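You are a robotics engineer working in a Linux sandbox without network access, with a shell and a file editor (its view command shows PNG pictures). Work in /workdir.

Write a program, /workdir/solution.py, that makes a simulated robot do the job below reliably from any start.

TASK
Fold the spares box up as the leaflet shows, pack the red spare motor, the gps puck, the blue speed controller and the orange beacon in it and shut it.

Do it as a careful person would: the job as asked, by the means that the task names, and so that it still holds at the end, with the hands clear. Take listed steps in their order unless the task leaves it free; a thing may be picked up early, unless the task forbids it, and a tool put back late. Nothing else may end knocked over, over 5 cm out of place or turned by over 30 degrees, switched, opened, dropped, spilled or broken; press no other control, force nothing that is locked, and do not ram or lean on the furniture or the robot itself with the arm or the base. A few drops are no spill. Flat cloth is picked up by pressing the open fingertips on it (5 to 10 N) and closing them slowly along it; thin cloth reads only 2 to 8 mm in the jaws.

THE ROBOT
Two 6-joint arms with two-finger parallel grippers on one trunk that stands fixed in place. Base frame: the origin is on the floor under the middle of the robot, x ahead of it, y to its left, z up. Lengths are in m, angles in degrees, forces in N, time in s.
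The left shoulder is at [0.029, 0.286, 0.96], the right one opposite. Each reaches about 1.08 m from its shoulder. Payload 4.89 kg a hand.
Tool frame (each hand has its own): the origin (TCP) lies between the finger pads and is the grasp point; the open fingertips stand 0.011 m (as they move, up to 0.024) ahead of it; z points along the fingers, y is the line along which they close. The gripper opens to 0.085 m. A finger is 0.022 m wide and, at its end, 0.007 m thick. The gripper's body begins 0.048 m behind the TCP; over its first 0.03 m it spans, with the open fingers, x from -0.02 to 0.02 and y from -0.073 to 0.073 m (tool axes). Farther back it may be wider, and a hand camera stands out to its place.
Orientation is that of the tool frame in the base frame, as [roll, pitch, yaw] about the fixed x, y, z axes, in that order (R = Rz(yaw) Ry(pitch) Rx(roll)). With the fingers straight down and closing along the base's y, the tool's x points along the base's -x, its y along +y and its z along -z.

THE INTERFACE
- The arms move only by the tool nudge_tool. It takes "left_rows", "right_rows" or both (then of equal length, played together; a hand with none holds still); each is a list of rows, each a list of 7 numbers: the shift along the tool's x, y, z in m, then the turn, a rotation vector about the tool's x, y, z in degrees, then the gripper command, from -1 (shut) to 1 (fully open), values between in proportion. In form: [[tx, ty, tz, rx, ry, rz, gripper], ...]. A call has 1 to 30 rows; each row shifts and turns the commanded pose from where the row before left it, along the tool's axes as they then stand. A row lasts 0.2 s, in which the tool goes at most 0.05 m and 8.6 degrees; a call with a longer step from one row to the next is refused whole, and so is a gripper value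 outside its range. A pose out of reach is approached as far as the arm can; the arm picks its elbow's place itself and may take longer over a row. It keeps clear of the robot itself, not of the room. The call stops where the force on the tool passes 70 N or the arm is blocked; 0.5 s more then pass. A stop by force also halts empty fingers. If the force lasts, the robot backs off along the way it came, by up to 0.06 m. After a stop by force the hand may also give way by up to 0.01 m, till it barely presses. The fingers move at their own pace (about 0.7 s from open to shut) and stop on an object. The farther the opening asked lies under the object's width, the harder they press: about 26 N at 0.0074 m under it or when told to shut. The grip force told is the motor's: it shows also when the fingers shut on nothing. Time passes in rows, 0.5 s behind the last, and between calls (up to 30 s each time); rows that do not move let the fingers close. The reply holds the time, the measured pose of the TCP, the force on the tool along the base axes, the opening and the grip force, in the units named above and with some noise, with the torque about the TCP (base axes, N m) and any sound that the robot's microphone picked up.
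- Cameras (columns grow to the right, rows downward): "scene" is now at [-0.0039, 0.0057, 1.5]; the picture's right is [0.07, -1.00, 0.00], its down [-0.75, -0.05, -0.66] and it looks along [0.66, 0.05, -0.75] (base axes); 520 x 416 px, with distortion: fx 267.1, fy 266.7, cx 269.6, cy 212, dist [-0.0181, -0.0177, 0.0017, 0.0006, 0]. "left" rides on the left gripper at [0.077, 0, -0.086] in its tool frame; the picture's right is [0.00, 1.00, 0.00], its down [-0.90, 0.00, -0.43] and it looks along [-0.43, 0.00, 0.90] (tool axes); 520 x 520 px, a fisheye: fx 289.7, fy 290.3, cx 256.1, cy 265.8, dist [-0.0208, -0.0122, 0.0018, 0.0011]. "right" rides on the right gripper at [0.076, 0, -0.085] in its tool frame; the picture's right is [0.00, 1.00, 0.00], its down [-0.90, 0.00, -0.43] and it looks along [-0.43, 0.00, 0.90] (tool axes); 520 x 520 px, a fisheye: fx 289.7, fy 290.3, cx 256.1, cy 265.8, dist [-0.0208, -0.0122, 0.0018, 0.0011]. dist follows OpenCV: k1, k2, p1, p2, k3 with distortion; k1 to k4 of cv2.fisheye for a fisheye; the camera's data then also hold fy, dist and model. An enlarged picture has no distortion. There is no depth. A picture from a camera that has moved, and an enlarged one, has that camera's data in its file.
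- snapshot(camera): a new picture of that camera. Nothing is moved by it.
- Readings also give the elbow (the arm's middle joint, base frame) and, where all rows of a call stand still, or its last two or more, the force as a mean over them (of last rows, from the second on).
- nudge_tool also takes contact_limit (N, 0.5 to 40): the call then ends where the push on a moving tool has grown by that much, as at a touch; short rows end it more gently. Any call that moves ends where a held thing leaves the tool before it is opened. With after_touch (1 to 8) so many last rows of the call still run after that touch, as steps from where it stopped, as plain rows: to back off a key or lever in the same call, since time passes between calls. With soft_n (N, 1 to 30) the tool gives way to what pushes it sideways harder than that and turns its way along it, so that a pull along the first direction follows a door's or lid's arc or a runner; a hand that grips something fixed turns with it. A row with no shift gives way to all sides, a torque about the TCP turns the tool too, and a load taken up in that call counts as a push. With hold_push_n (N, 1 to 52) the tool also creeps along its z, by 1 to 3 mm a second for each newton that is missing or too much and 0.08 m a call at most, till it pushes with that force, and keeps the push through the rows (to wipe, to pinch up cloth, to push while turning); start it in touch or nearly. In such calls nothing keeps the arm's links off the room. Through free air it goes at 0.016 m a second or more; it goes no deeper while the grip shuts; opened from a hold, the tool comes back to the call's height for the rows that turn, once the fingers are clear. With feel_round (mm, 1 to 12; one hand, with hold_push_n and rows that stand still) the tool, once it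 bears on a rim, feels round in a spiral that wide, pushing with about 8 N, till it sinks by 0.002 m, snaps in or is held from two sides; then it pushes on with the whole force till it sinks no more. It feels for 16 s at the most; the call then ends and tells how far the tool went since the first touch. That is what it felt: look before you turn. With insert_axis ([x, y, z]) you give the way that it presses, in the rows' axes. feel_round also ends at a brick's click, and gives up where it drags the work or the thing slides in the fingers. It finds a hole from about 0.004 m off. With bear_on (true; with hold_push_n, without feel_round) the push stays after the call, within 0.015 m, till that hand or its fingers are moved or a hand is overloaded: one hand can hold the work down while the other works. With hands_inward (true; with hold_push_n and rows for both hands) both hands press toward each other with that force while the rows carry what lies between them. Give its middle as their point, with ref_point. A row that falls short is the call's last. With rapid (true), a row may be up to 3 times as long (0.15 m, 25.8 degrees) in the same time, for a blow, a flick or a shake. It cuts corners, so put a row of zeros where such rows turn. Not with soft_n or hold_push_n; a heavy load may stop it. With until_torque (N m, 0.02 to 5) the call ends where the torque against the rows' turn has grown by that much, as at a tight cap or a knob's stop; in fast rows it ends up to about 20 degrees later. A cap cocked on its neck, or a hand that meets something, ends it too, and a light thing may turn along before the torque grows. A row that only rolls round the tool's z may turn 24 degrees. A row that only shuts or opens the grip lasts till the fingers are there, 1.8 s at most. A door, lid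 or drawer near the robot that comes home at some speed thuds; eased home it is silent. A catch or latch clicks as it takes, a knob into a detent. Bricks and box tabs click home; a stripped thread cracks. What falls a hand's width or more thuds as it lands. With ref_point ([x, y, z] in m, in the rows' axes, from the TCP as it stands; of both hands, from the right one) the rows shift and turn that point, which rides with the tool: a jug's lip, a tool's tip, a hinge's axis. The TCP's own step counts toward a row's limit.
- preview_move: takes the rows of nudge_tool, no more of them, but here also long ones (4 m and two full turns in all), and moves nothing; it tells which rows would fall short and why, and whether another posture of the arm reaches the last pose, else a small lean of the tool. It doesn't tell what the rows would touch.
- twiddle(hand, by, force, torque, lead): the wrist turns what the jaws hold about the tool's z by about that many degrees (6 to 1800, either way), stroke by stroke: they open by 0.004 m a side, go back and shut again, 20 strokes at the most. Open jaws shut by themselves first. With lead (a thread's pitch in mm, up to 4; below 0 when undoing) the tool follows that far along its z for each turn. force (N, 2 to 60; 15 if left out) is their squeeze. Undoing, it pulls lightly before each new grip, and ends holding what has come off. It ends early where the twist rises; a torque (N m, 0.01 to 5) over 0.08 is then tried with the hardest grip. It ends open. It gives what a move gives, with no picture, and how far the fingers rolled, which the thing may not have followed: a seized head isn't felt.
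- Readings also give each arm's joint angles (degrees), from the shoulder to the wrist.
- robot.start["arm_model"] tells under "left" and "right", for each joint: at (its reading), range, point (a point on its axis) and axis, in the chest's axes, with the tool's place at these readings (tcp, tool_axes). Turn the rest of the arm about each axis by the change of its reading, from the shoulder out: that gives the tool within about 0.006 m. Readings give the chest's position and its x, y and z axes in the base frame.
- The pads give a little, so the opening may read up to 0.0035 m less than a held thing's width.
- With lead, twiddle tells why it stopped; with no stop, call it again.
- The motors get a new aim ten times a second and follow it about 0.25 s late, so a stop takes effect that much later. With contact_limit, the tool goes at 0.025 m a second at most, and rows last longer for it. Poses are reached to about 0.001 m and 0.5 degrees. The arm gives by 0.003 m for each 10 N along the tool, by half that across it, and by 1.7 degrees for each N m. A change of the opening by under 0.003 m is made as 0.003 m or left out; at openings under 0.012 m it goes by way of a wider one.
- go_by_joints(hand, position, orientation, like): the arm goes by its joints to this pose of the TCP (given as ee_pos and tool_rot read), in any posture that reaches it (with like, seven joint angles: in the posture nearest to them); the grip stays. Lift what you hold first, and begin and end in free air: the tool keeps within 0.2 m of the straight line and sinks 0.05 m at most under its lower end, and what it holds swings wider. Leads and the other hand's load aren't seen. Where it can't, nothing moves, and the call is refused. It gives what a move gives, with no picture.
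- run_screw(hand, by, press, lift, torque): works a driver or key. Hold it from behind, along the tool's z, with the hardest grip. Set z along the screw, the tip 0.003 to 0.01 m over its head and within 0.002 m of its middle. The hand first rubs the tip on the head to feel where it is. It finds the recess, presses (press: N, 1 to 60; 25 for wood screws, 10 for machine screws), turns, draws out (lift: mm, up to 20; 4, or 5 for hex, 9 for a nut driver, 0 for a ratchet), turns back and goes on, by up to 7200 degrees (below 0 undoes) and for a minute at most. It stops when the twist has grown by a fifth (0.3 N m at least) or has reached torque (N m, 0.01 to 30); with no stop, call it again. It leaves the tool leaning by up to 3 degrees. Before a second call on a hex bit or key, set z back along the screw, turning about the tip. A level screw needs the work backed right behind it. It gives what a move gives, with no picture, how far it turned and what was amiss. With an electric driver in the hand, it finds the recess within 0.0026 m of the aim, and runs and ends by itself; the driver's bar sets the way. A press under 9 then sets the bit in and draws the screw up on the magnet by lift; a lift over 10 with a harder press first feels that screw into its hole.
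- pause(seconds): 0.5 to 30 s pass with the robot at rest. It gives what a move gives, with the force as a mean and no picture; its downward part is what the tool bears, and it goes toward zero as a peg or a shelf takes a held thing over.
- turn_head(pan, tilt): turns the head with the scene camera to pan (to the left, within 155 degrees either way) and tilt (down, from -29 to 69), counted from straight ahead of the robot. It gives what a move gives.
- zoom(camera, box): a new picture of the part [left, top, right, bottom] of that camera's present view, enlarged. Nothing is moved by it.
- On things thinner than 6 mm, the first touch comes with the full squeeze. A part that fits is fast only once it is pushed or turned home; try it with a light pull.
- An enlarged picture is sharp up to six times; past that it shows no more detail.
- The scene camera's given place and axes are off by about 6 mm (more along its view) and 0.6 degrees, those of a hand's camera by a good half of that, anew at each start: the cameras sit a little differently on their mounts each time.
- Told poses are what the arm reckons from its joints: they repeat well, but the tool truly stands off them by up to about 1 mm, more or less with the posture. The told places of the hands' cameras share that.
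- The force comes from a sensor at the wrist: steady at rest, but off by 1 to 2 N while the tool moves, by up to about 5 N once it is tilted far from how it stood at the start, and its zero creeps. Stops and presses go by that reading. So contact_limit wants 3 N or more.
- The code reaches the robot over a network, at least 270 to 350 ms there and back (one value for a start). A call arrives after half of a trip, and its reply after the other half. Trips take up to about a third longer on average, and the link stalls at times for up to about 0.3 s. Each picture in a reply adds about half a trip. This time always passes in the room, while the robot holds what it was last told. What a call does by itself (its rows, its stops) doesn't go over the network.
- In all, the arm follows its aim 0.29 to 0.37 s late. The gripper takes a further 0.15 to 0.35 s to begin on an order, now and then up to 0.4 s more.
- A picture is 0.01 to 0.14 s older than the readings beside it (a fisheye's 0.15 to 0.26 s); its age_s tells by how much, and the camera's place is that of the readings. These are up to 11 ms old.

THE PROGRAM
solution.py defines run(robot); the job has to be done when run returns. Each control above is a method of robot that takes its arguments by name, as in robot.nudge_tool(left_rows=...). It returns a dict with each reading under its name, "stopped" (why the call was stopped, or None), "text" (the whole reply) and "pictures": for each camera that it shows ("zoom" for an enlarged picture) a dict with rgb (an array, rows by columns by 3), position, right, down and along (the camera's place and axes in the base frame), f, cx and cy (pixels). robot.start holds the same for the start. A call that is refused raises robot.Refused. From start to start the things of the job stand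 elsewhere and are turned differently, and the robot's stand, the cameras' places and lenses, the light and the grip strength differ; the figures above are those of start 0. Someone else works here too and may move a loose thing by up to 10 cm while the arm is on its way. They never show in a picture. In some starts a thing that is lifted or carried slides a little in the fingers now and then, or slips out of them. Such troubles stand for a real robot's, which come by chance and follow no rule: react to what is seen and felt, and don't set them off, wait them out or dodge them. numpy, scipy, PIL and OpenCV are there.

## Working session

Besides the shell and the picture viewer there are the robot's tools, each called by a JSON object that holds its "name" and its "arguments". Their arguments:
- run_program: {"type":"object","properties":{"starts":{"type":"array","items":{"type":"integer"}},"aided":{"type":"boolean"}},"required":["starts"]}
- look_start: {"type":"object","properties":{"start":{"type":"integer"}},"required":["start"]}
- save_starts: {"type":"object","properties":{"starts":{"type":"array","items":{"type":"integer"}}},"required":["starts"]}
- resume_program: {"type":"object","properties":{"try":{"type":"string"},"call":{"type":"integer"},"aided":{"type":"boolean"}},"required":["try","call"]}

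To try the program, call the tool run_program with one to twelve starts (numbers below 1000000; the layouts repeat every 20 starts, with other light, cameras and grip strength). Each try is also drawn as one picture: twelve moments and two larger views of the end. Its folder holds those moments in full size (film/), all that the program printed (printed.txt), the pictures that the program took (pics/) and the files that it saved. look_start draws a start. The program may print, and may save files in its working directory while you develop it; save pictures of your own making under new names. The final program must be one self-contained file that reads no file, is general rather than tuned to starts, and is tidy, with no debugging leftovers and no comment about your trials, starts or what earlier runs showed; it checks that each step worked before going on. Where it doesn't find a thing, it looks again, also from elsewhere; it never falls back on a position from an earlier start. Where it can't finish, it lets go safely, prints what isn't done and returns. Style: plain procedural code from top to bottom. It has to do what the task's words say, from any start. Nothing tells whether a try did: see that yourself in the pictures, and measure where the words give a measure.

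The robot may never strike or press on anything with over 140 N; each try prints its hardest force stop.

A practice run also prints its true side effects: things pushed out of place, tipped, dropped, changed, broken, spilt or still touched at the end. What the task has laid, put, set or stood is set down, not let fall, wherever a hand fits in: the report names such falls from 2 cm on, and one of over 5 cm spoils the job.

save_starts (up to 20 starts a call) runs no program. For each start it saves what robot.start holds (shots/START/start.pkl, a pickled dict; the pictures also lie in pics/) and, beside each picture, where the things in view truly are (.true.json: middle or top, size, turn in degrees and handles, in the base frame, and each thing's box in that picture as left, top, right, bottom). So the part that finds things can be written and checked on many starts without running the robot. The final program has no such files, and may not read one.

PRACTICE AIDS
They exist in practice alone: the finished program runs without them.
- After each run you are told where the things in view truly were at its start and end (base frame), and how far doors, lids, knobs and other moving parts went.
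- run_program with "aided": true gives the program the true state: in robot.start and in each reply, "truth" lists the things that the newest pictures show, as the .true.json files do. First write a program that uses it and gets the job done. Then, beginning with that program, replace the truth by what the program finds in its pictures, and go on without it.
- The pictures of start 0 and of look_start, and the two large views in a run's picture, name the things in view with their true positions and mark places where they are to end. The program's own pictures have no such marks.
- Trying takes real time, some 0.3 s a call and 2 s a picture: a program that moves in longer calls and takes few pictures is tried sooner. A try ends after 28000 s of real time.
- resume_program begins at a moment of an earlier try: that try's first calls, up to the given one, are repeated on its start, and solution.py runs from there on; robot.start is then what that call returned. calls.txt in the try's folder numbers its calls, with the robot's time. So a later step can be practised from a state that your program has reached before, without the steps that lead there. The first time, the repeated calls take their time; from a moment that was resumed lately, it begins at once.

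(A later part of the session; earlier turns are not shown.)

```bash
cd /workdir && cat src/c_motion.py src/d_look.py
```

```text
# ---------------------------------------------------------------- moving the hands

# A pose is (place of the TCP, rotation of the tool, opening). AIM holds each hand's commanded pose.
LINK = {'robot': None, 'reply': None, 'heard': ''}
AIM = {}


def call(control, **arguments):
    robot = LINK['robot']
    try:
        reply = getattr(robot, control)(**arguments)
    except robot.Refused as refusal:
        raise Trouble(f'{control} was refused: {refusal}')
    if 'left_ee_pos' in reply:
        LINK['reply'] = reply
    LINK['heard'] += ''.join(line for line in reply['text'].splitlines() if line.startswith('heard'))
    return reply


def measured(hand):
    reply = LINK['reply']
    return (1000 * np.array(reply[hand + '_ee_pos'], float),
            Rotation.from_euler('xyz', reply[hand + '_tool_rot'], degrees=True).as_matrix())


def opening(hand):
    return 1000 * LINK['reply'][hand + '_gripper_width']


def force(hand):
    """The force on a hand, in the box's axes."""
    reply = LINK['reply']
    return np.array(reply.get(hand + '_mean force', reply[hand + '_contact_force']), float) @ axes(BOX)


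def finger_length(width):
    """How far the fingertips stand ahead of the TCP at that opening."""
    return np.sqrt(57.1 ** 2 - (width / 2 - 5.5) ** 2) - 33


def upright(camera):
    """Fingers straight down, with the camera toward that azimuth."""
    c, s = unit(camera)
    return np.array([[c, s, 0], [s, -c, 0], [0, 0, -1.0]])


def leaning(toward, tilt, camera):
    """Like upright, with the gripper's body leaning toward an azimuth."""
    return turn([*(tilt * unit(toward + 90)), 0]) @ upright(camera)


def on_table(x, y, height, camera, width):
    """The upright pose whose fingertips are that high over a place of the table."""
    return np.array([x, y, BOX['z'] + height + finger_length(width)]), upright(camera), width


def at(point, R, spot=(0, 0, 0), width=SHUT):
    """The pose that puts a spot of the fingertips (tool axes, from their middle) on a box-frame point."""
    tcp = np.array(point, float) - R @ (np.array(spot, float) + [0, 0, finger_length(width)])
    return origin(BOX) + axes(BOX) @ tcp, axes(BOX) @ R * [1, BOX['flip'], 1], width


def shifted(hand, by, width=None):
    place, R, now = AIM[hand]
    return place + axes(BOX) @ np.array(by, float), R, now if width is None else width


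def tip_height(hand):
    place, R = measured(hand)
    return place[2] + R[2, 2] * finger_length(AIM[hand][2]) - BOX['z']


def between(a, b, t):
    return a[0] + (b[0] - a[0]) * t, a[1] @ turn(t * twist(a, b)), b[2]


def twist(a, b):
    return Rotation.from_matrix(a[1].T @ b[1]).as_rotvec(degrees=True)


def rows(start, path):
    return [[*(a[1].T @ (b[0] - a[0]) / 1000).tolist(), *twist(a, b).tolist(), float(2 * b[2] / OPEN - 1)]
            for a, b in zip([start] + path, path)]


def nearest_on(path, place):
    poses = [between(a, b, np.clip((place - a[0]) @ (b[0] - a[0]) / max(np.sum((b[0] - a[0]) ** 2), 1e-9), 0, 1))
             for a, b in zip(path, path[1:])]
    return min(poses, key=lambda pose: np.linalg.norm(pose[0] - place))


def move(ways, step=40.0, angle=8.0, still=0, **options):
    """Moves hands together, each to a pose or through a list of poses. True if a touch ended it."""
    ways = {hand: [way] if isinstance(way, tuple) else way for hand, way in ways.items()}
    paths, last = {hand: [] for hand in ways}, {hand: AIM[hand] for hand in ways}
    for k in range(max(map(len, ways.values()))):
        goals = {hand: way[min(k, len(way) - 1)] for hand, way in ways.items()}
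        n = max(1, int(np.ceil(max(max(np.linalg.norm(goals[h][0] - last[h][0]) / step,
                                       np.linalg.norm(twist(last[h], goals[h])) / angle) for h in ways) - 1e-6)))
        for hand in ways:
            paths[hand] += [between(last[hand], goals[hand], i / n) for i in range(1, n + 1)]
        last = goals
    paths = {hand: path + path[-1:] * still for hand, path in paths.items()}
    for first in range(0, len(next(iter(paths.values()))), 30):
        parts = {hand: path[first:first + 30] for hand, path in paths.items()}
        reply = call('nudge_tool', **{hand + '_rows': rows(AIM[hand], parts[hand]) for hand in ways}, **options)
        if reply['stopped'] and 'as was asked' in reply['stopped']:
            for hand in ways:
                AIM[hand] = nearest_on([AIM[hand]] + parts[hand], measured(hand)[0])
            return True
        if reply['stopped'] or 'out of reach' in reply['text']:
            for hand in HANDS:
                AIM[hand] = (*measured(hand), opening(hand) if opening(hand) > 2 else SHUT)
            raise Trouble(reply['stopped'] or 'a pose was out of reach')
        AIM.update({hand: parts[hand][-1] for hand in ways})
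    return False


def rest(hand, rows_long=3):
    move({hand: AIM[hand]}, still=rows_long - 1)


def lean_and_roll(hand, R):
    """Splits an orientation into its lean and its camera's azimuth, counted within the wrist's range."""
    axis = np.cross([0, 0, -1], R[:, 2])
    lean = axis * np.degrees(np.arctan2(np.linalg.norm(axis), -R[2, 2])) / max(np.linalg.norm(axis), 1e-9)
    x = turn(-lean) @ R[:, 0]
    middle = 155 if hand == 'left' else -155
    return np.array([*lean, middle + wrap(np.degrees(np.arctan2(x[1], x[0])) - middle)])


def swing(hand, a, b):
    """The way from one pose to another that keeps the wrist off its limit."""
    start, end = lean_and_roll(hand, a[1]), lean_and_roll(hand, b[1])
    n = int(max(np.linalg.norm(b[0] - a[0]) / 48, np.linalg.norm(end - start) / 8.3)) + 1
    way = []
    for t in np.arange(1, n + 1) / n:
        v = start + (end - start) * t
        way.append((a[0] + (b[0] - a[0]) * t, turn(v[:3]) @ upright(v[3]), b[2]))
    return way


def raised(pose, height):
    return np.array([*pose[0][:2], max(pose[0][2], BOX['z'] + height)]), pose[1], pose[2]


def travel(goals, height, still=0):
    """Takes hands up to that height of the TCP, across, and down to their goals."""
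    ups = {hand: raised(AIM[hand], height) for hand in goals}
    across = {hand: swing(hand, ups[hand], raised(goal, height)) for hand, goal in goals.items()}
    n = max(map(len, across.values()))
    move({hand: [ups[hand]] + way + way[-1:] * (n - len(way)) + [goals[hand]] for hand, way in across.items()},
         step=49, angle=8.5, still=still)


def take_stock():
    """In free air: forgets what presses and stops have done to the commanded poses."""
    for hand in HANDS:
        AIM[hand] = (*measured(hand), AIM[hand][2])


def low_edge(R):
    """The lowest spot of leaning fingertips."""
    return -11 * np.sign(round(R[2, 0], 3)), 0, 0


def hold_down(hand, newtons):
    """Lowers a hand that hovers just over the card, and leaves it bearing on it."""
    if not move({hand: shifted(hand, (0, 0, -17))}, step=2, contact_limit=4):
        raise Trouble('the holding hand met nothing')
    fingers = AIM[hand][1][:, 2] @ axes(BOX)
    push = np.array([0, 0, -0.8 * newtons])
    move({hand: shifted(hand, 0.2 * push + 0.23 * (push @ fingers) * fingers)}, step=4)
    move({hand: AIM[hand]}, still=3, hold_push_n=newtons, bear_on=True, insert_axis=(-AIM[hand][1][2]).tolist())


def touch_down(hand, depth):
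    """Lowers a hand till it touches, by that much at most; returns the fingertips' height."""
    if not move({hand: shifted(hand, (0, 0, -depth))}, step=2, contact_limit=3):
        raise Trouble('the fingers met nothing below them')
    return tip_height(hand)


def push_until(hand, direction, newtons, zero):
    """Shifts a hand that way till it pushes so hard; returns how far it went."""
    total = 0
    for _ in range(6):
        missing = newtons + (force(hand) - zero) @ direction
        if abs(missing) < 2:
            return total
        shift = np.clip(missing / 3.3, -3, 3)
        move({hand: shifted(hand, shift * np.array(direction))}, still=3)
        total += shift
    raise Trouble('the card did not stand against the finger')


# ---------------------------------------------------------------- keeping track of the box

ROLE = {}       # which hand works at the box's 'front' and which at its 'rear'
PLACE = {'x': 10, 'y': 10, 'yaw': 3}


def head_picture(middle, half):
    """An enlarged picture of the head camera that spans about twice half round that point."""
    whole = LINK['scene']
    u, v = project(whole, np.array(middle, float))
    w = half * whole['f'] / np.linalg.norm(middle - eye(whole)[0])
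    high, wide = whole['hue'].shape[:2]
    box = [max(0, u - w), max(0, v - 0.8 * w), min(wide, u + w), min(high, v + 0.8 * w)]
    return prepare(call('zoom', camera='scene', box=[float(b) for b in box])['pictures']['zoom'], 'scene')


def hand_picture(hand):
    return prepare(call('snapshot', camera=hand)['pictures'][hand], hand, measured(hand)[1])


def box_picture():
    return head_picture(origin(BOX) + axes(BOX) @ [0, 65, 30], 320)


def table_picture():
    return head_picture(np.array([*TABLE['middle'], BOX['z']]), 490)


def locate(pictures):
    """Brings the box's place up to date, searching more widely if it is not where it was."""
    before = dict(BOX)
    if fit(BOX, pictures, PLACE)[1] > 0.55:
        return
    for picture in (pictures[0], None):
        BOX.update(before)
        picture = picture or table_picture()
        search(BOX, picture, origin(BOX), (150, 150), BOX['yaw'] + np.arange(-45, 46, 3), 4)
        if fit(BOX, [picture], PLACE)[1] > 0.4:
            return
    BOX.update(before)
    raise Trouble('the box is not to be seen')


def sweep(name, angles, pictures):
    """Sets a panel to the angle that suits the pictures best; if many do, to the one nearest its own."""
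    expected, scores = BOX[name], []
    for angle in angles:
        BOX[name], score = float(angle), -0.15 * abs(angle - expected)
        for picture in pictures:
            value, valid = tone(picture, 'card')
            score += np.sum(silhouette(BOX, picture) * valid * (2 * value - 1))
        scores.append(score)
    BOX[name] = float(angles[np.argmax(scores)])


def box_height():
    return max(points[..., 2].max() for points in surface(BOX, 'corners')) - BOX['z']


def stand_back(height):
    """Lifts both hands off the work, to where their cameras see the box from above."""
    travel({ROLE['front']: at((0, -40, height), upright(-90)), ROLE['rear']: at((0, 190, height), upright(90))},
           height + 24, still=2)
    take_stock()


def survey(names, height=185):
    """Looks from three sides; measures the box's place and the angles of the named panels."""
    stand_back(height)
    pictures = [box_picture()] + [hand_picture(hand) for hand in HANDS]
    locate(pictures)
    for name in names:
        sweep(name, np.arange(0, 131, 4), pictures)
    return fit(BOX, pictures, {**PLACE, **{name: 4 for name in names}}, reaches=(5, 3, 2))[1]


def approach(goals, height):
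    """Travels to poses at the box, and makes sure on the way that it has not been moved."""
    travel({hand: raised(goal, height) for hand, goal in goals.items()}, height)
    before = dict(BOX)
    locate([box_picture()])
    if np.linalg.norm(origin(BOX) - origin(before)) > 4 or abs(BOX['yaw'] - before['yaw']) > 2:
        raise Trouble('the box has been moved')
    BOX.update(before)
    move(goals, step=30)


def find_everything():
    """Finds the flat box and its table, turning the head if need be."""
    travel({'left': on_table(450, 400, 240, 180, SHUT), 'right': on_table(450, -400, 240, 180, SHUT)}, 260)
    for pan in (0, 30, -30):
        call('turn_head', pan=pan, tilt=50)
        LINK['scene'] = prepare(call('snapshot', camera='scene')['pictures']['scene'], 'scene')
        TABLE.update(middle=560 * unit(pan), half=(170, 260))
        TABLE_COLOUR.clear()
        picture = table_picture()
        BOX.update(x=TABLE['middle'][0], y=TABLE['middle'][1], yaw=0.0)
        search(BOX, picture, TABLE['middle'], (250, 300), np.arange(0, 360, 5), 6)
        if fit(BOX, [picture], {**PLACE, 'z': 20}, reaches=(20, 12, 8, 5, 4))[1] > 0.6:
            break
    else:
        raise Trouble('the flat box is not to be seen')
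    if axes(BOX)[1, 1] > 0:
        BOX['flip'] = -1
        ROLE.update(front='right', rear='left')
    else:
        ROLE.update(front='left', rear='right')


def feel_table():
    """Measures the table's height by a touch on the flat box."""
    hand = ROLE['front']
    travel({hand: at((0, 0, 40), upright(0))}, 150)
    locate([box_picture()])
    move({hand: at((0, 0, 30), upright(0))})
    BOX['z'] += touch_down(hand, 60) - BOX['height']
    for spare in SPARES:
        spare['z'] = BOX['z']


def calibrate():
    """Learns how the three cameras sit, from views of the flat box with the hands turned two ways."""
    travel({ROLE['front']: at((-30, -65, 180), upright(0)), ROLE['rear']: at((-30, 195, 180), upright(0))},
           200, still=3)
    pictures = [hand_picture(hand) for hand in HANDS]
    stand_back(185)
    pictures += [hand_picture(hand) for hand in HANDS] + [box_picture()]
    search(BOX, pictures[0], origin(BOX), (40, 40), [BOX['yaw']], 3)
    if fit(BOX, pictures, PLACE, cameras=True, reaches=(20, 14, 8, 5, 3, 2, 2))[1] < 0.7:
        for mount in MOUNTS.values():
            mount[:] = 0
        raise Trouble('the views of the box do not agree')
```

```bash
cd /workdir && cat src/e_spares.py src/f_fold.py src/g_main.py
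```

```text
# ---------------------------------------------------------------- moving the spares

# A zone is (thing, X from, X to, Y from, Y to, height): a block that is fixed in the thing's frame.
FLAT_BOX = [(BOX, -140, 140, -133, 262, 3), (BOX, -88, 88, -182, 308, 3)]
FINGER_ROOM = [(BOX, -168, 168, -13, 13, 3), (BOX, -157, 157, 198, 224, 3), (BOX, -13, 13, -210, 338, 3)]
OPEN_BOX = [(BOX, -94, -89, -79, 79, 52), (BOX, 89, 94, -79, 79, 52), (BOX, -94, 94, -79, -67, 52),
            (BOX, -94, 94, 70, 130, 52), (BOX, -90, 90, 100, 170, 120), (BOX, -90, 90, 140, 230, 175)]


def zone_of(spare):
    length, width = spare['size']
    return spare, -length / 2, length / 2, -width / 2, width / 2, spare['height']


def radius(spare):
    length, width = spare['size']
    return length / 2 if length == width else np.hypot(length, width) / 2


def local(thing, points):
    return (np.asarray(points, float)[..., :2] - origin(thing)[:2]) @ axes(thing)[:2, :2]


def gap(points, zones, frame=None):
    """The level distance from each point to the nearest zone."""
    gaps = [np.full(np.shape(points)[:-1], 999.0)]
    for thing, x0, x1, y0, y1, _ in zones:
        p = local(frame or thing, points)
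        gaps.append(np.linalg.norm(p - np.clip(p, (x0, y0), (x1, y1)), axis=-1))
    return np.min(gaps, 0)


def room_for_gripper(place, camera, width, tips, zones):
    """How far the upright gripper, with its fingertips that high, stays from the zones."""
    parts = [(82, 0, 30, 107), (-43, 0, 25, 108), (0, 0, 45, 100)]
    for side in (-1, 1):
        parts += [(0, side * (width / 2 + 3), 11, 0), (0, side * (width / 2 + 17), 14, 42), (0, side * 60, 18, 80)]
    return min(gap(place + x * unit(camera) + y * unit(camera + 90), [z for z in zones if z[5] > tips + up]) - size
               for x, y, size, up in parts)


def best_grasp(spare, hand, zones):
    """The camera's azimuth and the spare's width for the grasp that has most room."""
    length, width = spare['size']
    if length == width:
        grasps = [(camera, width) for camera in range(0, 360, 15)]
    else:
        grasps = [(spare['yaw'] + a, length if a % 180 else width) for a in (0, 90, 180, 270)]

    def merit(grasp):
        camera, across = grasp
        room = room_for_gripper(origin(spare)[:2], camera, across + 18, 4, zones)
        off = abs(wrap(camera - (165 if hand == 'left' else -165)))
        return min(room, 12) - 0.03 * off - 20 * (off > 140) - 5 * (across > width)
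    return max(grasps, key=merit)


def find_spares(spares):
    """Finds the spares on the table with the head camera, or else with a hand's."""
    picture = table_picture()
    for spare in spares:
        if not find_spare(spare, picture, TABLE['middle'] + (30, 0), TABLE['half'] + (40, 15)):
            look_closer(spare)


def look_closer(spare):
    for dx in (100, -60):
        goals = {hand: on_table(TABLE['middle'][0] + dx, TABLE['middle'][1] + 220 * side, 260, 180, SHUT)
                 for hand, side in zip(HANDS, (1, -1))}
        travel(goals, 280, still=2)
        for hand in HANDS:
            if find_spare(spare, hand_picture(hand), TABLE['middle'] + (30, 0), TABLE['half'] + (40, 15)):
                return
    raise Trouble(f'the {spare["name"]} is not to be seen')


def pick_up(spare, zones, height):
    """Grips a spare where it lies, coming in at that height; returns the hand and the width gripped."""
    hand = 'left' if spare['y'] > TABLE['middle'][1] else 'right'
    other = HANDS[hand == 'left']
    zones = zones + [zone_of(s) for s in SPARES if s is not spare]
    camera, width = best_grasp(spare, hand, zones)
    lying = spare['z'] - BOX['z']
    aside = on_table(450, 400 if other == 'left' else -400, 240, 180, SHUT)
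    travel({hand: on_table(spare['x'], spare['y'], 75, camera, width + 20), other: aside}, height, still=2)
    take_stock()
    if not find_spare(spare, hand_picture(hand), origin(spare), (25, 25)):
        raise Trouble(f'the {spare["name"]} is no longer there')
    if spare['size'][0] != spare['size'][1]:
        camera += wrap(spare['yaw'] - camera, 90)
    move({hand: on_table(spare['x'], spare['y'], lying + spare['height'] + 12, camera, width + 20)}, step=25)
    place, R, _ = on_table(spare['x'], spare['y'], lying + 3, camera, width)
    if move({hand: (place, R, width + 20)}, step=5, contact_limit=8):
        raise Trouble(f'a finger came down on the {spare["name"]}')
    move({hand: (place, R, SHUT)}, still=5)
    if not -6 < opening(hand) - width < 4:
        move({hand: (place, R, width + 20)}, still=4)
        raise Trouble(f'the grip missed the {spare["name"]}')
    return hand, camera, width


def carry(hand, width, stops):
    """Takes what the hand holds through stops of (x, y, height of its underside, camera's azimuth)."""
    way = [AIM[hand]]
    for x, y, height, camera in stops:
        way += swing(hand, way[-1], (*on_table(x, y, height + 3, camera, width)[:2], SHUT))
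    move({hand: way[1:]}, step=49, angle=8.5)
    if opening(hand) < width - 7:
        raise Trouble('a spare has slipped from the fingers')


def set_down(hand, width):
    """Lowers what the hand holds till it stands, and lets go."""
    try:
        if not move({hand: shifted(hand, (0, 0, -26))}, step=3, contact_limit=4):
            raise Trouble('a spare found nothing to stand on')
    finally:
        move({hand: shifted(hand, (0, 0, 0), width + 12)}, still=4)
    move({hand: shifted(hand, (0, 0, 60))}, step=20)


def lie_on_the_way(goal, points):
    """The distance from points to what the flat box covers on its way to the goal, and needs there."""
    gaps = [gap(points, FINGER_ROOM, goal)]
    for t in np.linspace(0, 1, 8):
        gaps.append(gap(points, FLAT_BOX, part_way(goal, t)))
    return np.min(gaps, 0)


def part_way(goal, t):
    return dict(BOX, x=BOX['x'] + (goal['x'] - BOX['x']) * t, y=BOX['y'] + (goal['y'] - BOX['y']) * t,
                yaw=BOX['yaw'] + wrap(goal['yaw'] - BOX['yaw']) * t)


def in_the_way(goal):
    return [spare for spare in SPARES if lie_on_the_way(goal, origin(spare)) < radius(spare) + 10]


def work_place():
    """Where to fold: square to the table, just inside its near edge, with the fewest spares in the way."""
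    flip = BOX['flip']
    middles = np.arange(max(TABLE['right'] + 280, -70), min(TABLE['left'] - 280, 70) + 1, 5)
    goals = [dict(BOX, x=max(TABLE['near'] + 158, 505), y=y + 65 * flip, yaw=180.0 if flip > 0 else 0.0)
             for y in (middles if len(middles) else [TABLE['middle'][1]])]
    return min(goals, key=lambda g: 300 * len(in_the_way(g)) + abs(g['y'] - 65 * flip) + 0.2 * abs(g['y'] - BOX['y']))


def put_aside(spare, goal):
    """Moves a spare to the nearest free spot of the table that the box will not need."""
    spots = plan_grid((TABLE['near'] + 175, TABLE['middle'][1]), (135, TABLE['half'][1] - 32), 8, 0).reshape(-1, 3)
    others = gap(spots, [zone_of(s) for s in SPARES if s is not spare]) - radius(spare)
    room = np.minimum(lie_on_the_way(goal, spots) - radius(spare) - 20, others - 35)
    x, y, _ = spots[np.argmax(np.minimum(room, 0) - 0.02 * np.linalg.norm(spots[:, :2] - origin(spare)[:2], axis=1))]
    hand, camera, width = pick_up(spare, [], 150)
    carry(hand, width, [(spare['x'], spare['y'], 30, camera), (x, y, 30, camera), (x, y, 15, camera)])
    set_down(hand, width)


def stand_aside():
    travel({'left': on_table(450, 400, 240, 180, SHUT), 'right': on_table(450, -400, 240, 180, SHUT)}, 260)
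    take_stock()


def clear_the_way():
    """Finds the table and the spares and makes room for folding; returns where the box is to lie."""
    stand_aside()
    picture = table_picture()
    fit(BOX, [picture], PLACE)
    find_table(picture)
    find_spares(SPARES)
    goal = work_place()
    for _ in range(8):
        if not in_the_way(goal):
            return goal
        try:
            put_aside(in_the_way(goal)[0], goal)
        except Trouble as trouble:
            print(f'Making room: {trouble}.')
        stand_aside()
        find_spares(SPARES)
    raise Trouble('there is no room to fold')


def slide_box(goal):
    """Slides the box with a fingertip on its floor and one on its lid, till it lies at the goal."""
    spots = {ROLE['front']: ((0, -45), -90), ROLE['rear']: ((0, 180), 90)}
    for _ in range(8):
        locate([box_picture()])
        off = local(goal, origin(BOX))
        if abs(off[0]) < 5 and abs(off[1]) < 9 and abs(wrap(BOX['yaw'] - goal['yaw'])) < 1.8:
            return
        approach({hand: at((*spot, 10), upright(camera)) for hand, (spot, camera) in spots.items()}, 90)
        move({hand: shifted(hand, (0, 0, -9.5)) for hand in spots}, step=4, still=1)
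        far = max(np.linalg.norm(local(BOX, origin(goal) + axes(goal) @ [*spot, 0]) - spot) for spot, _ in spots.values())
        # The fingers slip on the card, so they go farther than it has to.
        ways = {hand: [] for hand in spots}
        for t in np.linspace(0, min(1.35, 130 / far), 5)[1:]:
            frame = part_way(goal, t)
            for hand in spots:
                spin = turn([0, 0, frame['yaw'] - BOX['yaw']])
                ways[hand].append((origin(frame) + spin @ (AIM[hand][0] - origin(BOX)), spin @ AIM[hand][1], SHUT))
        move(ways, step=5, hold_push_n=6)
        move({hand: shifted(hand, (0, 0, 70)) for hand in spots}, step=25, still=2)
        take_stock()
        BOX.update(part_way(goal, 0.6 * t))
        search(BOX, box_picture(), origin(BOX), (80, 80), BOX['yaw'] + np.arange(-24, 25, 3), 4)
    raise Trouble('the box does not slide into place')


# ---------------------------------------------------------------- folding

SIDES = {1: '+', -1: '-'}


def hover(x, y, R, width):
    """The pose from which a holding hand comes down on the card at that point."""
    return at((x, y, 12), R, low_edge(R), width)


def meet_edge(hand, pose_at, length, direction, newtons):
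    """Sets a fingertip on the table and against an edge; returns its height and its distance from the crease."""
    rest(hand)
    zero = force(hand)
    table = touch_down(hand, 13)
    move({hand: pose_at(0, length - 1, table)}, step=3, still=3)
    return table, length - 1 - push_until(hand, direction, newtons, zero)


def fold_flap(name, hand, azimuth, length, middle, camera, peak, holder, hold_pose, height):
    """Lifts a panel by friction on its edge, bends it to the peak angle and holds it there to set."""
    outward = np.array([*unit(azimuth), 0])
    leading = (-11 * np.sign(np.cos(np.radians(azimuth - camera))), 0, 0)

    def pose_at(angle, r, z=1.5, off=0.0):
        c, s = unit(angle)
        return at(np.array([*middle, z + r * s - off * c]) + outward * (r * c + off * s), upright(camera), leading)

    approach({holder: hold_pose, hand: pose_at(0, length + 6, 8)}, height)
    hold_down(holder, 42)
    if BOX[name] < 8:
        table, r = meet_edge(hand, pose_at, length, -outward, 13)
    else:
        table, r = 3, length - 4
    lift = [pose_at(a, r, table) for a in (4, 9, 15, 22, 30, 38, 46)]
    over = [pose_at(a, length - 8, off=1.5) for a in np.linspace(70, peak, 10)]
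    move({hand: lift + [pose_at(54, r - 1.5), pose_at(62, r - 2.5, off=1)] + over})
    call('pause', seconds=7)
    move({hand: [pose_at(a, length - 6, off=1.5) for a in np.linspace(peak, 45, 7)] + [pose_at(40, length + 15)]})
    BOX[name] = 0.56 * peak


def fold_side(sx, peak):
    hand, holder = (ROLE['front'], ROLE['rear'])[::sx]
    azimuth = 90 - 90 * sx
    hold = hover(-40 * sx, 0, leaning(azimuth + 180, 30, 0), OPEN)
    fold_flap('side' + SIDES[sx], hand, azimuth, 48, (91.5 * sx, 0), 0, peak, holder, hold, 110)


def fold_ears(sy, sides, peak):
    """Sweeps the ears at one end of the standing sides inward, while the other hand holds the box."""
    hand, holder = (ROLE['rear'], ROLE['front'])[::sy]

    def pose_at(sx, angle):
        c, s = unit(angle)
        off = 1.5 + max(11 * abs(c) + 6.5 * abs(s), 7.5 * abs(c) + 13 * abs(s))
        return at((sx * (91.5 - 38 * s + off * c), sy * (73.2 + 38 * c + off * s), 20), upright(0))

    def outside(sx):
        return at((sx * 128, sy * 111, 20), upright(0))

    approach({holder: hover(0, -145 * sy, leaning(-90 * sy, 15, -90 * sy), OPEN), hand: raised(outside(sides[0]), 110)}, 110)
    hold_down(holder, 20)
    for sx in sides:
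        travel({hand: outside(sx)}, 100)
        move({hand: [pose_at(sx, a) for a in np.linspace(0, peak, 14)]}, step=12)
        call('pause', seconds=4)
        move({hand: [pose_at(sx, a) for a in np.linspace(peak, 60, 5)]})
        BOX[('back ear' if sy > 0 else 'front ear') + SIDES[sx]] = 88.0


def fold_front():
    """Raises the front wall, rolls the inner wall over the ears and presses its tabs home."""
    hand, holder = ROLE['front'], ROLE['rear']

    def pose_at(angle, r, z, tilt=0):
        c, s = unit(angle)
        return at((0, -76.6 - r * c, z + r * s), leaning(-90, tilt, -90), (-11, 0, 0))

    approach({holder: hover(0, 28, leaning(90, 25, 90), OPEN), hand: pose_at(0, 110, 8)}, 110)
    hold_down(holder, 40)
    table, r = meet_edge(hand, pose_at, 102, np.array([0, 1, 0]), 12)
    arc = [(a, r, 0) for a in (2, 4, 7, 10, 14, 18, 23, 28)]
    arc += [(34, r, -4), (40, r, -8), (45, r - 1, -12), (50, r - 3, -15), (56, r - 7, -15), (62, r - 11, -10),
            (67, 87, -9), (72, 87, -8), (78, 87, -6), (84, 87, -5), (90, 87, -2), (96, 87, 0), (101, 86, 0), (107, 85, 0)]
    move({hand: [pose_at(a, r, table, tilt) for a, r, tilt in arc]})
    for y, z in ((-40, 73), (-31, 60), (-27, 50), (-25, 40), (-24, 30), (-26, 22)):
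        move({hand: at((0, y, z), upright(-90), (-11, 0, 0))}, step=6, still=1)
    for y, z in ((-50, 14), (-54, 11), (-60, 10), (-66, 10), (-71, 11), (-76, 12), (-81, 12), (-86, 12)):
        move({hand: at((0, y, z), leaning(-90, -3, -90), (11, 0, 0))}, step=3, angle=3, still=2)
    move({hand: [at((0, -50, z), upright(-90), (11, 0, 0)) for z in (20, 70)]}, step=15)
    BOX.update({'front': 90.0, 'top': 85.0, 'inner': 95.0})
    BOX.update({name + a: 90.0 for name in ('side', 'front ear') for a in '+-'})


def press_tabs():
    """Presses on the double wall, so that its tabs sit in their slots."""
    hand = ROLE['front']
    approach({hand: at((0, -73, 62), upright(-90))}, 110)
    touch_down(hand, 16)
    move({hand: shifted(hand, (0, 0, -9))}, step=2, still=2)
    BOX.update(top=88.0, inner=91.0)


def fold_back():
    """Holds the back wall on the table and swings the tray up about its crease."""
    hand, holder = ROLE['front'], ROLE['rear']

    def pose_at(angle, r):
        c, s = unit(angle)
        return at((0, 76.6 - r * c + 6.5 * s, 1.5 + r * s + 6.5 * c), leaning(-90, 10 - angle / 9, -90), (-11, 0, 0))

    approach({holder: hover(0, 108, leaning(90, 40, 90), SHUT), hand: pose_at(0, 165)}, 110)
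    hold_down(holder, 30)
    rest(hand)
    zero = force(hand)
    move({hand: pose_at(0, 154)}, step=3, still=3)
    r = 154 - push_until(hand, np.array([0, 1, 0]), 11, zero)
    move({hand: [pose_at(a, r) for a in (2, 5, 9, 14, 20, 26, 32, 38, 44, 50, 56, 62, 68, 74, 79, 84, 88)]})
    call('pause', seconds=5)
    move({hand: [pose_at(a, r) for a in (82, 75, 68, 60, 54)]}, still=2)
    move({hand: [pose_at(54, r + 10), pose_at(54, r + 40)]}, still=2)
    BOX['floor'] = 39.0


def fold_wing(sx):
    hand, holder = (ROLE['front'], ROLE['rear'])[::sx]
    x, tilt = (-33, 35) if sx > 0 else (65, 30)
    azimuth = 90 - 90 * sx
    hold = hover(x, 205, leaning(azimuth + 180, tilt, 0), 55)
    fold_flap('wing' + SIDES[sx], hand, azimuth, 40, (87 * sx, 211), 0, 172, holder, hold, 190)


def fold_lid_flap():
    """The flap is bent only a little past square, since its spring is what keeps the lid shut."""
    hold = hover(0, 140, leaning(-90, 10, -90), 55)
    fold_flap('flap', ROLE['rear'], 90, 39.3, (0, 268.7), 90, 100, ROLE['front'], hold, 190)


def slant(angle):
    return np.array([0, *unit(angle)])


def lower_tray():
    """Lifts the lid by its flap, which lets the tilted tray down onto the table."""
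    hand, bend = ROLE['rear'], BOX['flap'] + 2

    def pose_at(angle, out, width):
        point = np.array([0, 76.6, 1.5]) + 192.1 * slant(angle) + out * slant(angle + bend)
        return at(point, leaning(90, 90 - angle - bend, 0), width=width)

    approach({hand: pose_at(0, 50, 28), ROLE['front']: at((0, -200, 200), upright(-90))}, 190)
    move({hand: pose_at(0, 17, 28)}, step=20)
    move({hand: pose_at(0, 17, SHUT)}, still=5)
    move({hand: [pose_at(a, 17, SHUT) for a in (4, 8, 12, 16, 20, 25, 30, 35, 40, 44, 48)]})
    move({hand: pose_at(48, 17, 28)}, still=4)
    move({hand: pose_at(48, 70, 28)}, step=20)
    BOX.update(back=BOX['floor'] + 2, floor=0.0)


def shut_lid():
    """One hand raises the lid while the other steadies the box; that one then tucks the flap in."""
    front, rear = ROLE['front'], ROLE['rear']
    width, hinge = 46, np.array([0, 78, 50.5])

    def behind_lid(back, lid, r, tilt):
        off = 1.5 + 11 * abs(np.sin(np.radians(tilt + back + lid)))
        point = np.array([0, 76.6, 1.5]) + 49 * slant(back) + r * slant(back + lid) + off * slant(back + lid - 90)
        return at(point, leaning(90, tilt, 90))

    def astride(gape, bend, gap_over_lid=0):
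        """One finger on the flap and the other over the lid."""
        c, s = unit(bend)
        tilt = np.degrees(np.arcsin((23 * s - 1.5 * c + 1.5 + gap_over_lid) / width)) - gape
        point = hinge + 143 * slant(180 - gape) + 23 * slant(180 - gape + bend) + 1.5 * slant(90 - gape + bend)
        return at(point, leaning(-90, tilt, 0), (0, width / 2, 0), width)

    def on_lid(gape, tilt, from_edge=24):
        point = hinge + (143 - from_edge) * slant(180 - gape) + 1.5 * slant(90 - gape)
        return at(point, leaning(-90, tilt, 0), (0, -width / 2, 0), width)

    def behind_wall(y, z):
        return at((0, y, z), leaning(90, 10, 90), (-11, 0, 0))

    approach({front: at((0, -77.5, 62), leaning(-90, 40, -90), (-4, 0, 0)), rear: at((0, 290, 70), leaning(90, 30, 90))}, 270)
    touch_down(front, 18)
    move({front: shifted(front, (0, 0, -2.5))}, step=3, still=1)
    rise = [(25, 0, 116, 30), (35, 0, 114, 30), (45, 0, 112, 30), (55, 0, 107, 30), (65, 0, 100, 27), (75, 0, 92, 24),
            (85, 0, 85, 21), (88, 3, 82, 20), (89, 9, 80, 20), (90, 16, 77, 20), (90, 24, 75, 22), (90, 32, 73, 24),
            (90, 40, 72, 26), (90, 46, 72, 30), (90, 52, 72, 34), (90, 57, 72, 38), (90, 62, 72, 40), (90, 66, 72, 40)]
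    move({rear: [behind_lid(*stage) for stage in rise]}, step=25, still=1)
    move({front: [shifted(front, by) for by in ((0, -12, 8), (0, -50, 25), (0, -60, 80))]})
    move({front: swing(front, AIM[front], on_lid(42, 0, 5))}, step=49, angle=8.5)
    move({front: [on_lid(29, -3, 20), astride(25, 42), astride(22, 42)]}, step=8, still=2)
    move({rear: [shifted(rear, (0, 12, 16))] + [behind_wall(y, z) for y, z in ((95, 90), (92, 40), (85, 40), (79, 40))]},
         step=20, still=2)
    bends = ((50, 0), (58, 0), (66, 1), (74, 2), (82, 3), (90, 3), (98, 3), (106, 3))
    move({front: [astride(22, bend, over) for bend, over in bends]}, angle=5, still=2)
    move({front: [astride(gape, 106, over) for gape, over in ((20, 3), (18, 3), (16, 3), (14, 2), (12, 0))]}, still=2)
    move({front: [on_lid(12, 19, 38), on_lid(12, 20, 30), on_lid(11, 18)]}, angle=5, still=2)
    move({front: [on_lid(8, 12), on_lid(5, 8), on_lid(2, 5), on_lid(0, 5), on_lid(-0.7, 5)]}, angle=5)
    call('pause', seconds=8)
    move({front: [shifted(front, (0, 0, z)) for z in (3, 6, 10, 20, 40)]})
    move({rear: [shifted(rear, (0, y, 0)) for y in (3, 6, 10, 20, 40)]})
    BOX.update(back=88.0, lid=91.0, flap=90.0)


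# ---------------------------------------------------------------- packing

SLOTS = {'red spare motor': (38, 35), 'gps puck': (-28, 30), 'blue speed controller': (38, -24), 'orange beacon': (-28, -28)}


def is_packed(spare):
    """Whether the spare lies on the box's floor, clear of where the lid's wings and flap come down."""
    x, y = local(BOX, surface(spare, 'corners')[0][:, 0]).T
    return np.abs(x).max() < 80 and y.min() > -59 and y.max() < 66


def pack(spare):
    hand, camera, width = pick_up(spare, OPEN_BOX, 230)
    x, y, _ = origin(BOX) + axes(BOX) @ [*SLOTS[spare['name']], 0]
    over_box = BOX['yaw'] + 90
    over_box += 180 * (abs(wrap(over_box - (90 if hand == 'left' else -90))) > 90)
    height = 70
    while min(room_for_gripper(origin(spare)[:2] * (1 - t) + np.array([x, y]) * t, c, width, height, OPEN_BOX)
              for t in np.linspace(0, 1, 15) for c in (camera, over_box)) < 5:
        height += 20
    carry(hand, width, [(spare['x'], spare['y'], height, camera), (x, y, height, over_box), (x, y, 19, over_box)])
    set_down(hand, width)
    spare.update(x=x, y=y)


def look_into_box():
    """Finds every spare, in the box or on the table."""
    stand_back(215)
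    pictures = [box_picture(), hand_picture(ROLE['front'])]
    locate(pictures)
    outside = []
    for spare in SPARES:
        spare['z'] = BOX['z'] + BOX['height']
        if not find_spare(spare, pictures[1], origin(BOX), (90, 75)):
            spare['z'] = BOX['z']
            outside.append(spare)
    if outside:
        find_spares(outside)


# ---------------------------------------------------------------- the job

def insist(what, action, is_done, tries=3):
    """Does a step and checks it, again if need be."""
    for attempt in range(tries):
        try:
            action(attempt)
        except Trouble as trouble:
            print(f'While trying to {what}: {trouble}.')
        if is_done():
            return
        print(f'It did not work to {what}.')
    raise Trouble(f'could not {what}')


def within(limits, height=185):
    """Measures the named panels; True if all stand between their limits."""
    survey(list(limits), height)
    return all(low <= BOX[name] <= high for name, (low, high) in limits.items())


def get_ready():
    find_everything()
    feel_table()
    slide_box(clear_the_way())
    calibrate()


def fold_tray():
    for sx, a in SIDES.items():
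        insist('fold a side up', lambda n: fold_side(sx, 152 + 8 * n), lambda: within({'side' + a: (72, 100)}))
    for sy, end in ((-1, 'front ear'), (1, 'back ear')):
        insist(f'turn the {end}s in',
               lambda n: fold_ears(sy, [sx for sx, a in SIDES.items() if BOX[end + a] < 70], 155 + 5 * n),
               lambda: within({end + a: (70, 125) for a in '+-'}))
    insist('fold the front wall', lambda n: fold_front(), lambda: within({'front': (82, 98)}))
    insist('press the tabs home', lambda n: press_tabs(), lambda: within({'front': (82, 98)}))


def fold_lid():
    insist('crease the back wall', lambda n: fold_back(), lambda: within({'floor': (25, 60)}))
    for sx in (-1, 1):
        insist('fold a wing up', lambda n: fold_wing(sx), lambda: within({'wing' + SIDES[sx]: (91, 130)}))
    insist("fold the lid's flap", lambda n: fold_lid_flap(), lambda: within({'flap': (42, 72)}))
    insist('set the tray down', lambda n: lower_tray(), lambda: within({'floor': (0, 4), 'back': (25, 60)}, 215))


def pack_spares():
    look_into_box()
    for spare in SPARES:
        insist(f'pack the {spare["name"]}', lambda n: pack(spare), lambda: look_into_box() or is_packed(spare), tries=5)


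def shut_box():
    insist('shut the lid', lambda n: shut_lid(), lambda: within({'back': (82, 98), 'lid': (84, 100)}, 260))


def let_go():
    move({hand: raised(AIM[hand], 260) for hand in HANDS})
    stand_aside()


def run(robot):
    LINK.update(robot=robot, reply=robot.start)
    AIM.update({hand: (*measured(hand), opening(hand) if opening(hand) < OPEN else OPEN) for hand in HANDS})
    stages = [('lay the box ready', get_ready), ('fold the tray', fold_tray), ('fold the lid', fold_lid),
              ('pack the spares', pack_spares), ('shut the box', shut_box)]
    try:
        while stages:
            stages[0][1]()
            stages.pop(0)
    except Trouble as trouble:
        print(f'Stopped: {trouble}. Not done: {", ".join(name for name, _ in stages)}.')
    let_go()
```

```bash
cd /workdir && cat dev/b.sh dev/wrap.py; ls dev runs | head -100
```

```text
cd /workdir; cat src/[a-g]_*.py > final.py; cat final.py dev/wrap.py $1 > solution.py; python3 -m py_compile solution.py; python3 -m pyflakes final.py 2>/dev/null; date; wc -l final.py


# ======== development only ========
import sys as _sys, pickle as _pickle, traceback as _tb, os as _os, copy as _copy
_LOG=open('log.txt','a'); _N=[0]; _TRUTH={}
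def _log(s): _LOG.write('[%d %.0f] %s\n'%(_N[0],LINK['reply']['t'],s)); _LOG.flush()
_print=print
def print(*a): _print('[%d]'%_N[0],str(a[0])[:150]); _log('PRINT '+str(a[0]))
def _who(k=2):
    f=_sys._getframe(k); out=[]
    while f and len(out)<2:
        if not f.f_code.co_name.startswith(('_','<')): out.append('%s:%d'%(f.f_code.co_name,f.f_lineno))
        f=f.f_back
    return '<'.join(out)
_call=call
def _save():
    try: _pickle.dump(dict(BOX={k:v for k,v in BOX.items() if k!='panels'},SPARES=[{k:v for k,v in s.items() if k!='panels'} for s in SPARES],TABLE=TABLE,MOUNTS=MOUNTS,TC=TABLE_COLOUR,ROLE=ROLE,AIM=AIM,truth=_TRUTH.get('now'),who=_who(3)),open('st_%03d.pkl'%_N[0],'wb'))
    except Exception as e: _log('save %r'%e)
def call(control,**a):
    _N[0]+=1
    r=_call(control,**a)
    if control in ('zoom','snapshot'):
        T=r.get('truth') or []
        if isinstance(T,dict): T=T.get('things',[])
        if _TRUTH.get('n')!=_N[0]-1: _TRUTH['now']={}
        _TRUTH['n']=_N[0]; _TRUTH['now'].update({t['name'].replace('spares box ',''):t for t in T}); _save()
    for l in r['text'].splitlines():
        if l.startswith('heard'): _log(l+' in '+_who())
    return r
_f=lambda v:','.join('%.1f'%x for x in v)
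_move=move
def move(ways,**k):
    res='?'
    try:
        res=_move(ways,**k); return res
    except Trouble as e:
        res='TROUBLE '+str(e)[:200]+' '+' '.join(l for l in LINK['reply']['text'].splitlines() if 'out of reach' in l)[:250]; raise
    finally:
        if 'x' in BOX:
            s=_who()
            for h in HANDS:
                p,R=measured(h); tip=(p+R[:,2]*finger_length(AIM[h][2])-origin(BOX))@axes(BOX)
                if h in ways: s+=' |%s %s e %s F %s w%.0f'%(h[0],_f(tip),_f((p-AIM[h][0])@axes(BOX)),_f(force(h)),opening(h))
                elif np.linalg.norm(force(h))>4: s+=' |%s F %s'%(h[0],_f(force(h)))
            _log(s+(' '+str(res) if res else ''))
def _names():
    near,far=('right','left') if BOX['flip']>0 else ('left','right')
    M={'front':'front wall','top':'wall top','inner':'inner wall','back':'back wall','lid':'lid','flap':'lid flap'}
    for a,w in (('+',near),('-',far)): M.update({'side'+a:w+' side','wing'+a:w+' lid wing','front ear'+a:w+' front ear','back ear'+a:w+' back ear'})
    return M
def _compare(tag):
    T=_TRUTH.get('now') or {}; s='%s at %.0f,%.0f,%.1f z%.1f'%(tag,BOX['x'],BOX['y'],wrap(BOX['yaw']),BOX['z']); M=_names(); P=frames(BOX); D=[]; Q=[]
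    tilt=T.get('spares box',{}).get('tilt',0)
    for n,t in M.items():
        tr=T.get(t,{}).get('now')
        if tr is not None and n=='back': tr-=tilt
        if BOX[n] or (tr and abs(tr)>2): s+=' %s %.0f/%s'%(n.replace(' ear','E'),BOX[n],'?' if tr is None else '%.0f'%tr)
        if t in T and n in ('front','back','side+','side-','lid','flap'):
            part=BOX['panels'][n]; R,p=P[part['parent']]; q=R@part['crease']+p; D.append((q-1000*np.array(T[t]['pivot']))@axes(BOX)); Q.append((q-origin(BOX))@axes(BOX))
    if BOX['floor'] or tilt: s+=' tilt %.0f/%d'%(BOX['floor'],tilt)
    if D: s+=' ERR %s max %.1f'%(_f(np.mean(D,0)[:2]),np.abs(np.array(D)[:,:2]).max())
    _log(s)
def _after(name,fn):
    g=globals()[name]
    def _w(*a,**k):
        r=g(*a,**k); fn(r,*a,**k); return r
    globals()[name]=_w
_after('survey',lambda r,names,*a:_compare('SURVEY %s q%.2f'%(names,r)))
_after('calibrate',lambda r:(_compare('CALIB'),_log(' '.join('%s %s'%(n,_f(m)) for n,m in MOUNTS.items()))))
_after('locate',lambda r,p:_compare('locate') if len(p)==1 else None)
_after('find_table',lambda r,p:_log('TABLE %s'%TABLE))
_after('work_place',lambda r:_log('GOAL %.0f %.0f %s'%(r['x'],r['y'],[s['colour'] for s in in_the_way(r)])))
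def _sp(r,s,p,*a):
    t=(_TRUTH.get('now') or {}).get(s['name'])
    _log('SPARE %s %s %s'%(s['colour'],p['camera'],r)+(' at %.0f,%.0f'%(s['x'],s['y']) if r else '')+(' err %s'%_f([s['x']-1000*t['centre'][0],s['y']-1000*t['centre'][1],wrap(s['yaw']-t['yaw'],180)*(s['size'][0]!=s['size'][1])]) if t and r else '')+(' true %s tilt %s'%(t['centre'],t.get('tilt')) if t else ''))
_after('find_spare',_sp)
_run=run
def run(robot):
    try: _run(robot)
    except Exception: _log(_tb.format_exc()); _print(_tb.format_exc()[-600:])
    _print('end t',LINK['reply']['t'])
dev:
b.sh
col.py
e.py
e1.py
lib0.py
lib1.py
mock.py
mont.py
off.py
s.sh
steps.py
t1.py
t2.py
t3.py
t4.py
top.py
vis0.py
wrap.py

runs:
002_start0
003_start2
004_start2
005_start2
006_start2
007_start2
008_start2
009_start2
010_start2
011_start2
012_start2
013_start2
014_start2
015_start2
016_start2
017_start2
018_start2
019_start2
020_start2
021_start2
022_start2
023_start2
024_start2
025_start2
026_start2
027_start2
028_start2
029_start2
030_start2
031_start2
032_start2
033_start2
034_start2
035_start2
036_start2
037_start0
037_start10
037_start7
037_start9
038_start0
038_start19
038_start2
038_start6
```

```bash
cd /workdir && cut -c1-260 runs/038_start2/log.txt | grep -v "^\[.*move:" | grep -E "SURVEY|CALIB|PRINT|TROUBLE|heard|GOAL|TABLE" ; echo; tail -20 runs/038_start2/log.txt | cut -c1-250
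```

```text
[10 19] TABLE {'middle': array([584.,  50.]), 'half': array([220., 354.]), 'near': np.float64(364.0), 'right': np.float64(-304.0), 'left': np.float64(404.0)}
[11 19] GOAL 522 66 []
[35 53] CALIB at 517,69,-178.6 z740.0 ERR -0.2,0.2 max 1.0
[53 95] SURVEY ['side+'] q0.90 at 518,69,-178.7 z740.0 side+ 87/86 frontE+ 0/-12 backE+ 0/-12 ERR -0.7,0.7 max 1.2
[71 140] SURVEY ['side-'] q0.78 at 519,69,-178.6 z740.0 side+ 87/86 frontE+ 0/-12 backE+ 0/-12 side- 86/86 frontE- 0/-11 backE- 0/-11 ERR -0.3,0.2 max 0.7
[89 183] SURVEY ['front ear+', 'front ear-'] q0.75 at 525,67,179.9 z740.0 side+ 87/80 frontE+ 72/93 backE+ 0/-12 side- 86/83 frontE- 83/83 backE- 0/-11 ERR -0.6,0.2 max 1.0
[107 228] SURVEY ['back ear+', 'back ear-'] q0.84 at 525,67,179.9 z740.0 side+ 87/82 frontE+ 72/93 backE+ 88/87 side- 86/81 frontE- 83/83 backE- 90/88 ERR -0.7,0.2 max 1.0
[137 284] SURVEY ['front'] q0.96 at 526,71,-179.8 z740.0 front 89/90 top 85/80 inner 95/99 side+ 90/90 frontE+ 90/90 backE+ 88/87 side- 90/90 frontE- 90/90 backE- 90/? ERR -0.6,0.6 max 1.1
[146 296] SURVEY ['front'] q0.96 at 526,72,-179.7 z740.0 front 89/89 top 88/88 inner 91/91 side+ 90/90 frontE+ 90/90 backE+ 88/87 side- 90/90 frontE- 90/90 backE- 90/88 ERR -0.2,0.8 max 0.9
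[163 332] SURVEY ['floor'] q0.98 at 526,73,-179.7 z740.0 front 89/89 top 88/88 inner 91/91 side+ 90/90 frontE+ 90/90 backE+ 88/87 side- 90/90 frontE- 90/90 backE- 90/88 tilt 39/39 ERR -0.7,0.7 max 0.9
[177 371] travel:502<stand_back:608 |l 54.2,205.4,76.7 e 0.0,0.0,0.0 F 0.7,0.6,0.0 w65 |r -140.9,210.2,102.8 e 0.0,0.0,0.0 F 0.1,-0.7,-0.1 w0 TROUBLE stopped in row 3 (left hand): the held thing left the tool; the commanded pose is now the measured one 
[177 371] PRINT Stopped: stopped in row 3 (left hand): the held thing left the tool; the commanded pose is now the measured one. Not done: fold the lid, pack the spares, shut the box.

[158 326] fold_back:1010<insist:1143 |l 0.1,-19.5,130.6 e 0.3,-0.5,2.6 F -1.1,-2.7,4.6 w0 |r F 2.8,4.5,28.4
[159 329] fold_back:1011<insist:1143 |l -0.1,-42.0,161.3 e 0.0,0.3,0.8 F 0.2,0.3,1.1 w0 |r F 3.5,4.8,30.3
[160 332] travel:502<stand_back:608 |l -0.9,-40.1,185.3 e -0.7,-0.1,0.3 F 0.2,0.1,0.8 w0 |r -0.3,190.2,180.6 e -0.3,0.2,-4.4 F 0.4,-0.4,-0.7 w0
[163 332] SURVEY ['floor'] q0.98 at 526,73,-179.7 z740.0 front 89/89 top 88/88 inner 91/91 side+ 90/90 frontE+ 90/90 backE+ 88/87 side- 90/90 frontE- 90/90 backE- 90/88 tilt 39/39 ERR -0.7,0.7 max 0.9
[164 338] travel:502<approach:625 |l 56.3,205.3,173.2 e 0.7,0.3,0.3 F 0.6,1.0,-0.4 w55 |r -144.6,210.3,165.6 e -0.5,-0.7,-0.6 F 0.3,-0.0,-0.4 w0
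[165 338] locate at 527,73,-179.8 z740.0 front 89/? top 88/88 inner 91/? side+ 90/90 frontE+ 90/? backE+ 88/87 side- 90/90 frontE- 90/? backE- 90/88 tilt 39/39 ERR -1.0,1.0 max 1.2
[166 340] approach:631<fold_flap:918 |l 56.9,206.1,17.9 e 1.3,1.1,0.5 F 0.6,0.2,0.5 w55 |r -144.2,210.0,7.2 e -0.2,-1.0,-0.8 F 0.1,-0.2,-0.4 w0
[167 343] hold_down:519<fold_flap:919 |l 56.4,205.8,8.2 e 0.8,0.8,0.0 F 0.6,1.1,1.2 w55 True
[168 345] hold_down:523<fold_flap:919 |l 55.7,206.8,7.1 e 3.5,1.9,11.4 F 10.8,-1.7,24.4 w58
[169 347] hold_down:524<fold_flap:919 |l 55.0,206.9,6.1 e 3.0,2.1,10.2 F 10.3,-4.2,37.7 w61
[170 349] rest:470<meet_edge:902 |l F 9.5,-5.4,42.2 |r -144.0,209.6,7.4 e 0.1,-1.4,-0.6 F 0.5,0.1,-0.6 w0
[171 351] touch_down:529<meet_edge:904 |l F 9.4,-5.1,42.0 |r -144.1,209.4,0.2 e -0.0,-1.6,0.0 F -0.5,0.1,1.5 w0 True
[172 353] meet_edge:905<fold_flap:921 |l F 9.4,-5.2,42.2 |r -138.1,209.9,0.0 e -1.0,-1.1,-0.2 F -2.6,-0.2,0.7 w0
[173 355] push_until:542<meet_edge:906 |l F 9.6,-5.2,42.4 |r -138.3,210.1,0.8 e -3.9,-0.9,0.6 F -10.6,-0.2,-0.3 w0
[174 360] fold_flap:926<fold_wing:1020 |l F 9.1,-5.0,42.1 |r -66.5,210.0,8.3 e 0.1,-1.0,0.9 F -0.3,0.6,3.0 w0
[176 370] fold_flap:928<fold_wing:1020 |l F 8.9,-4.6,42.3 |r -139.6,210.1,36.0 e 0.5,-0.9,-0.9 F 0.2,-0.3,-0.9 w0
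[177 371] travel:502<stand_back:608 |l 54.2,205.4,76.7 e 0.0,0.0,0.0 F 0.7,0.6,0.0 w65 |r -140.9,210.2,102.8 e 0.0,0.0,0.0 F 0.1,-0.7,-0.1 w0 TROUBLE stopped in row 3 (left hand): the held thing left the tool; the commanded pose is now the measured o
[177 371] PRINT Stopped: stopped in row 3 (left hand): the held thing left the tool; the commanded pose is now the measured one. Not done: fold the lid, pack the spares, shut the box.
[178 374] let_go:1195<run:1210 |l 54.5,205.4,245.1 e 0.3,-0.0,0.1 F 0.9,0.4,-0.5 w65 |r -140.8,210.2,236.0 e 0.1,-0.0,-0.2 F 0.6,-0.6,0.0 w0
[179 378] travel:502<stand_aside:840 |l 74.0,-327.1,239.9 e 0.0,0.6,-0.1 F -0.2,0.0,0.7 w0 |r 79.7,472.0,240.5 e 0.8,-0.3,0.5 F -0.3,-0.5,-0.4 w0
```

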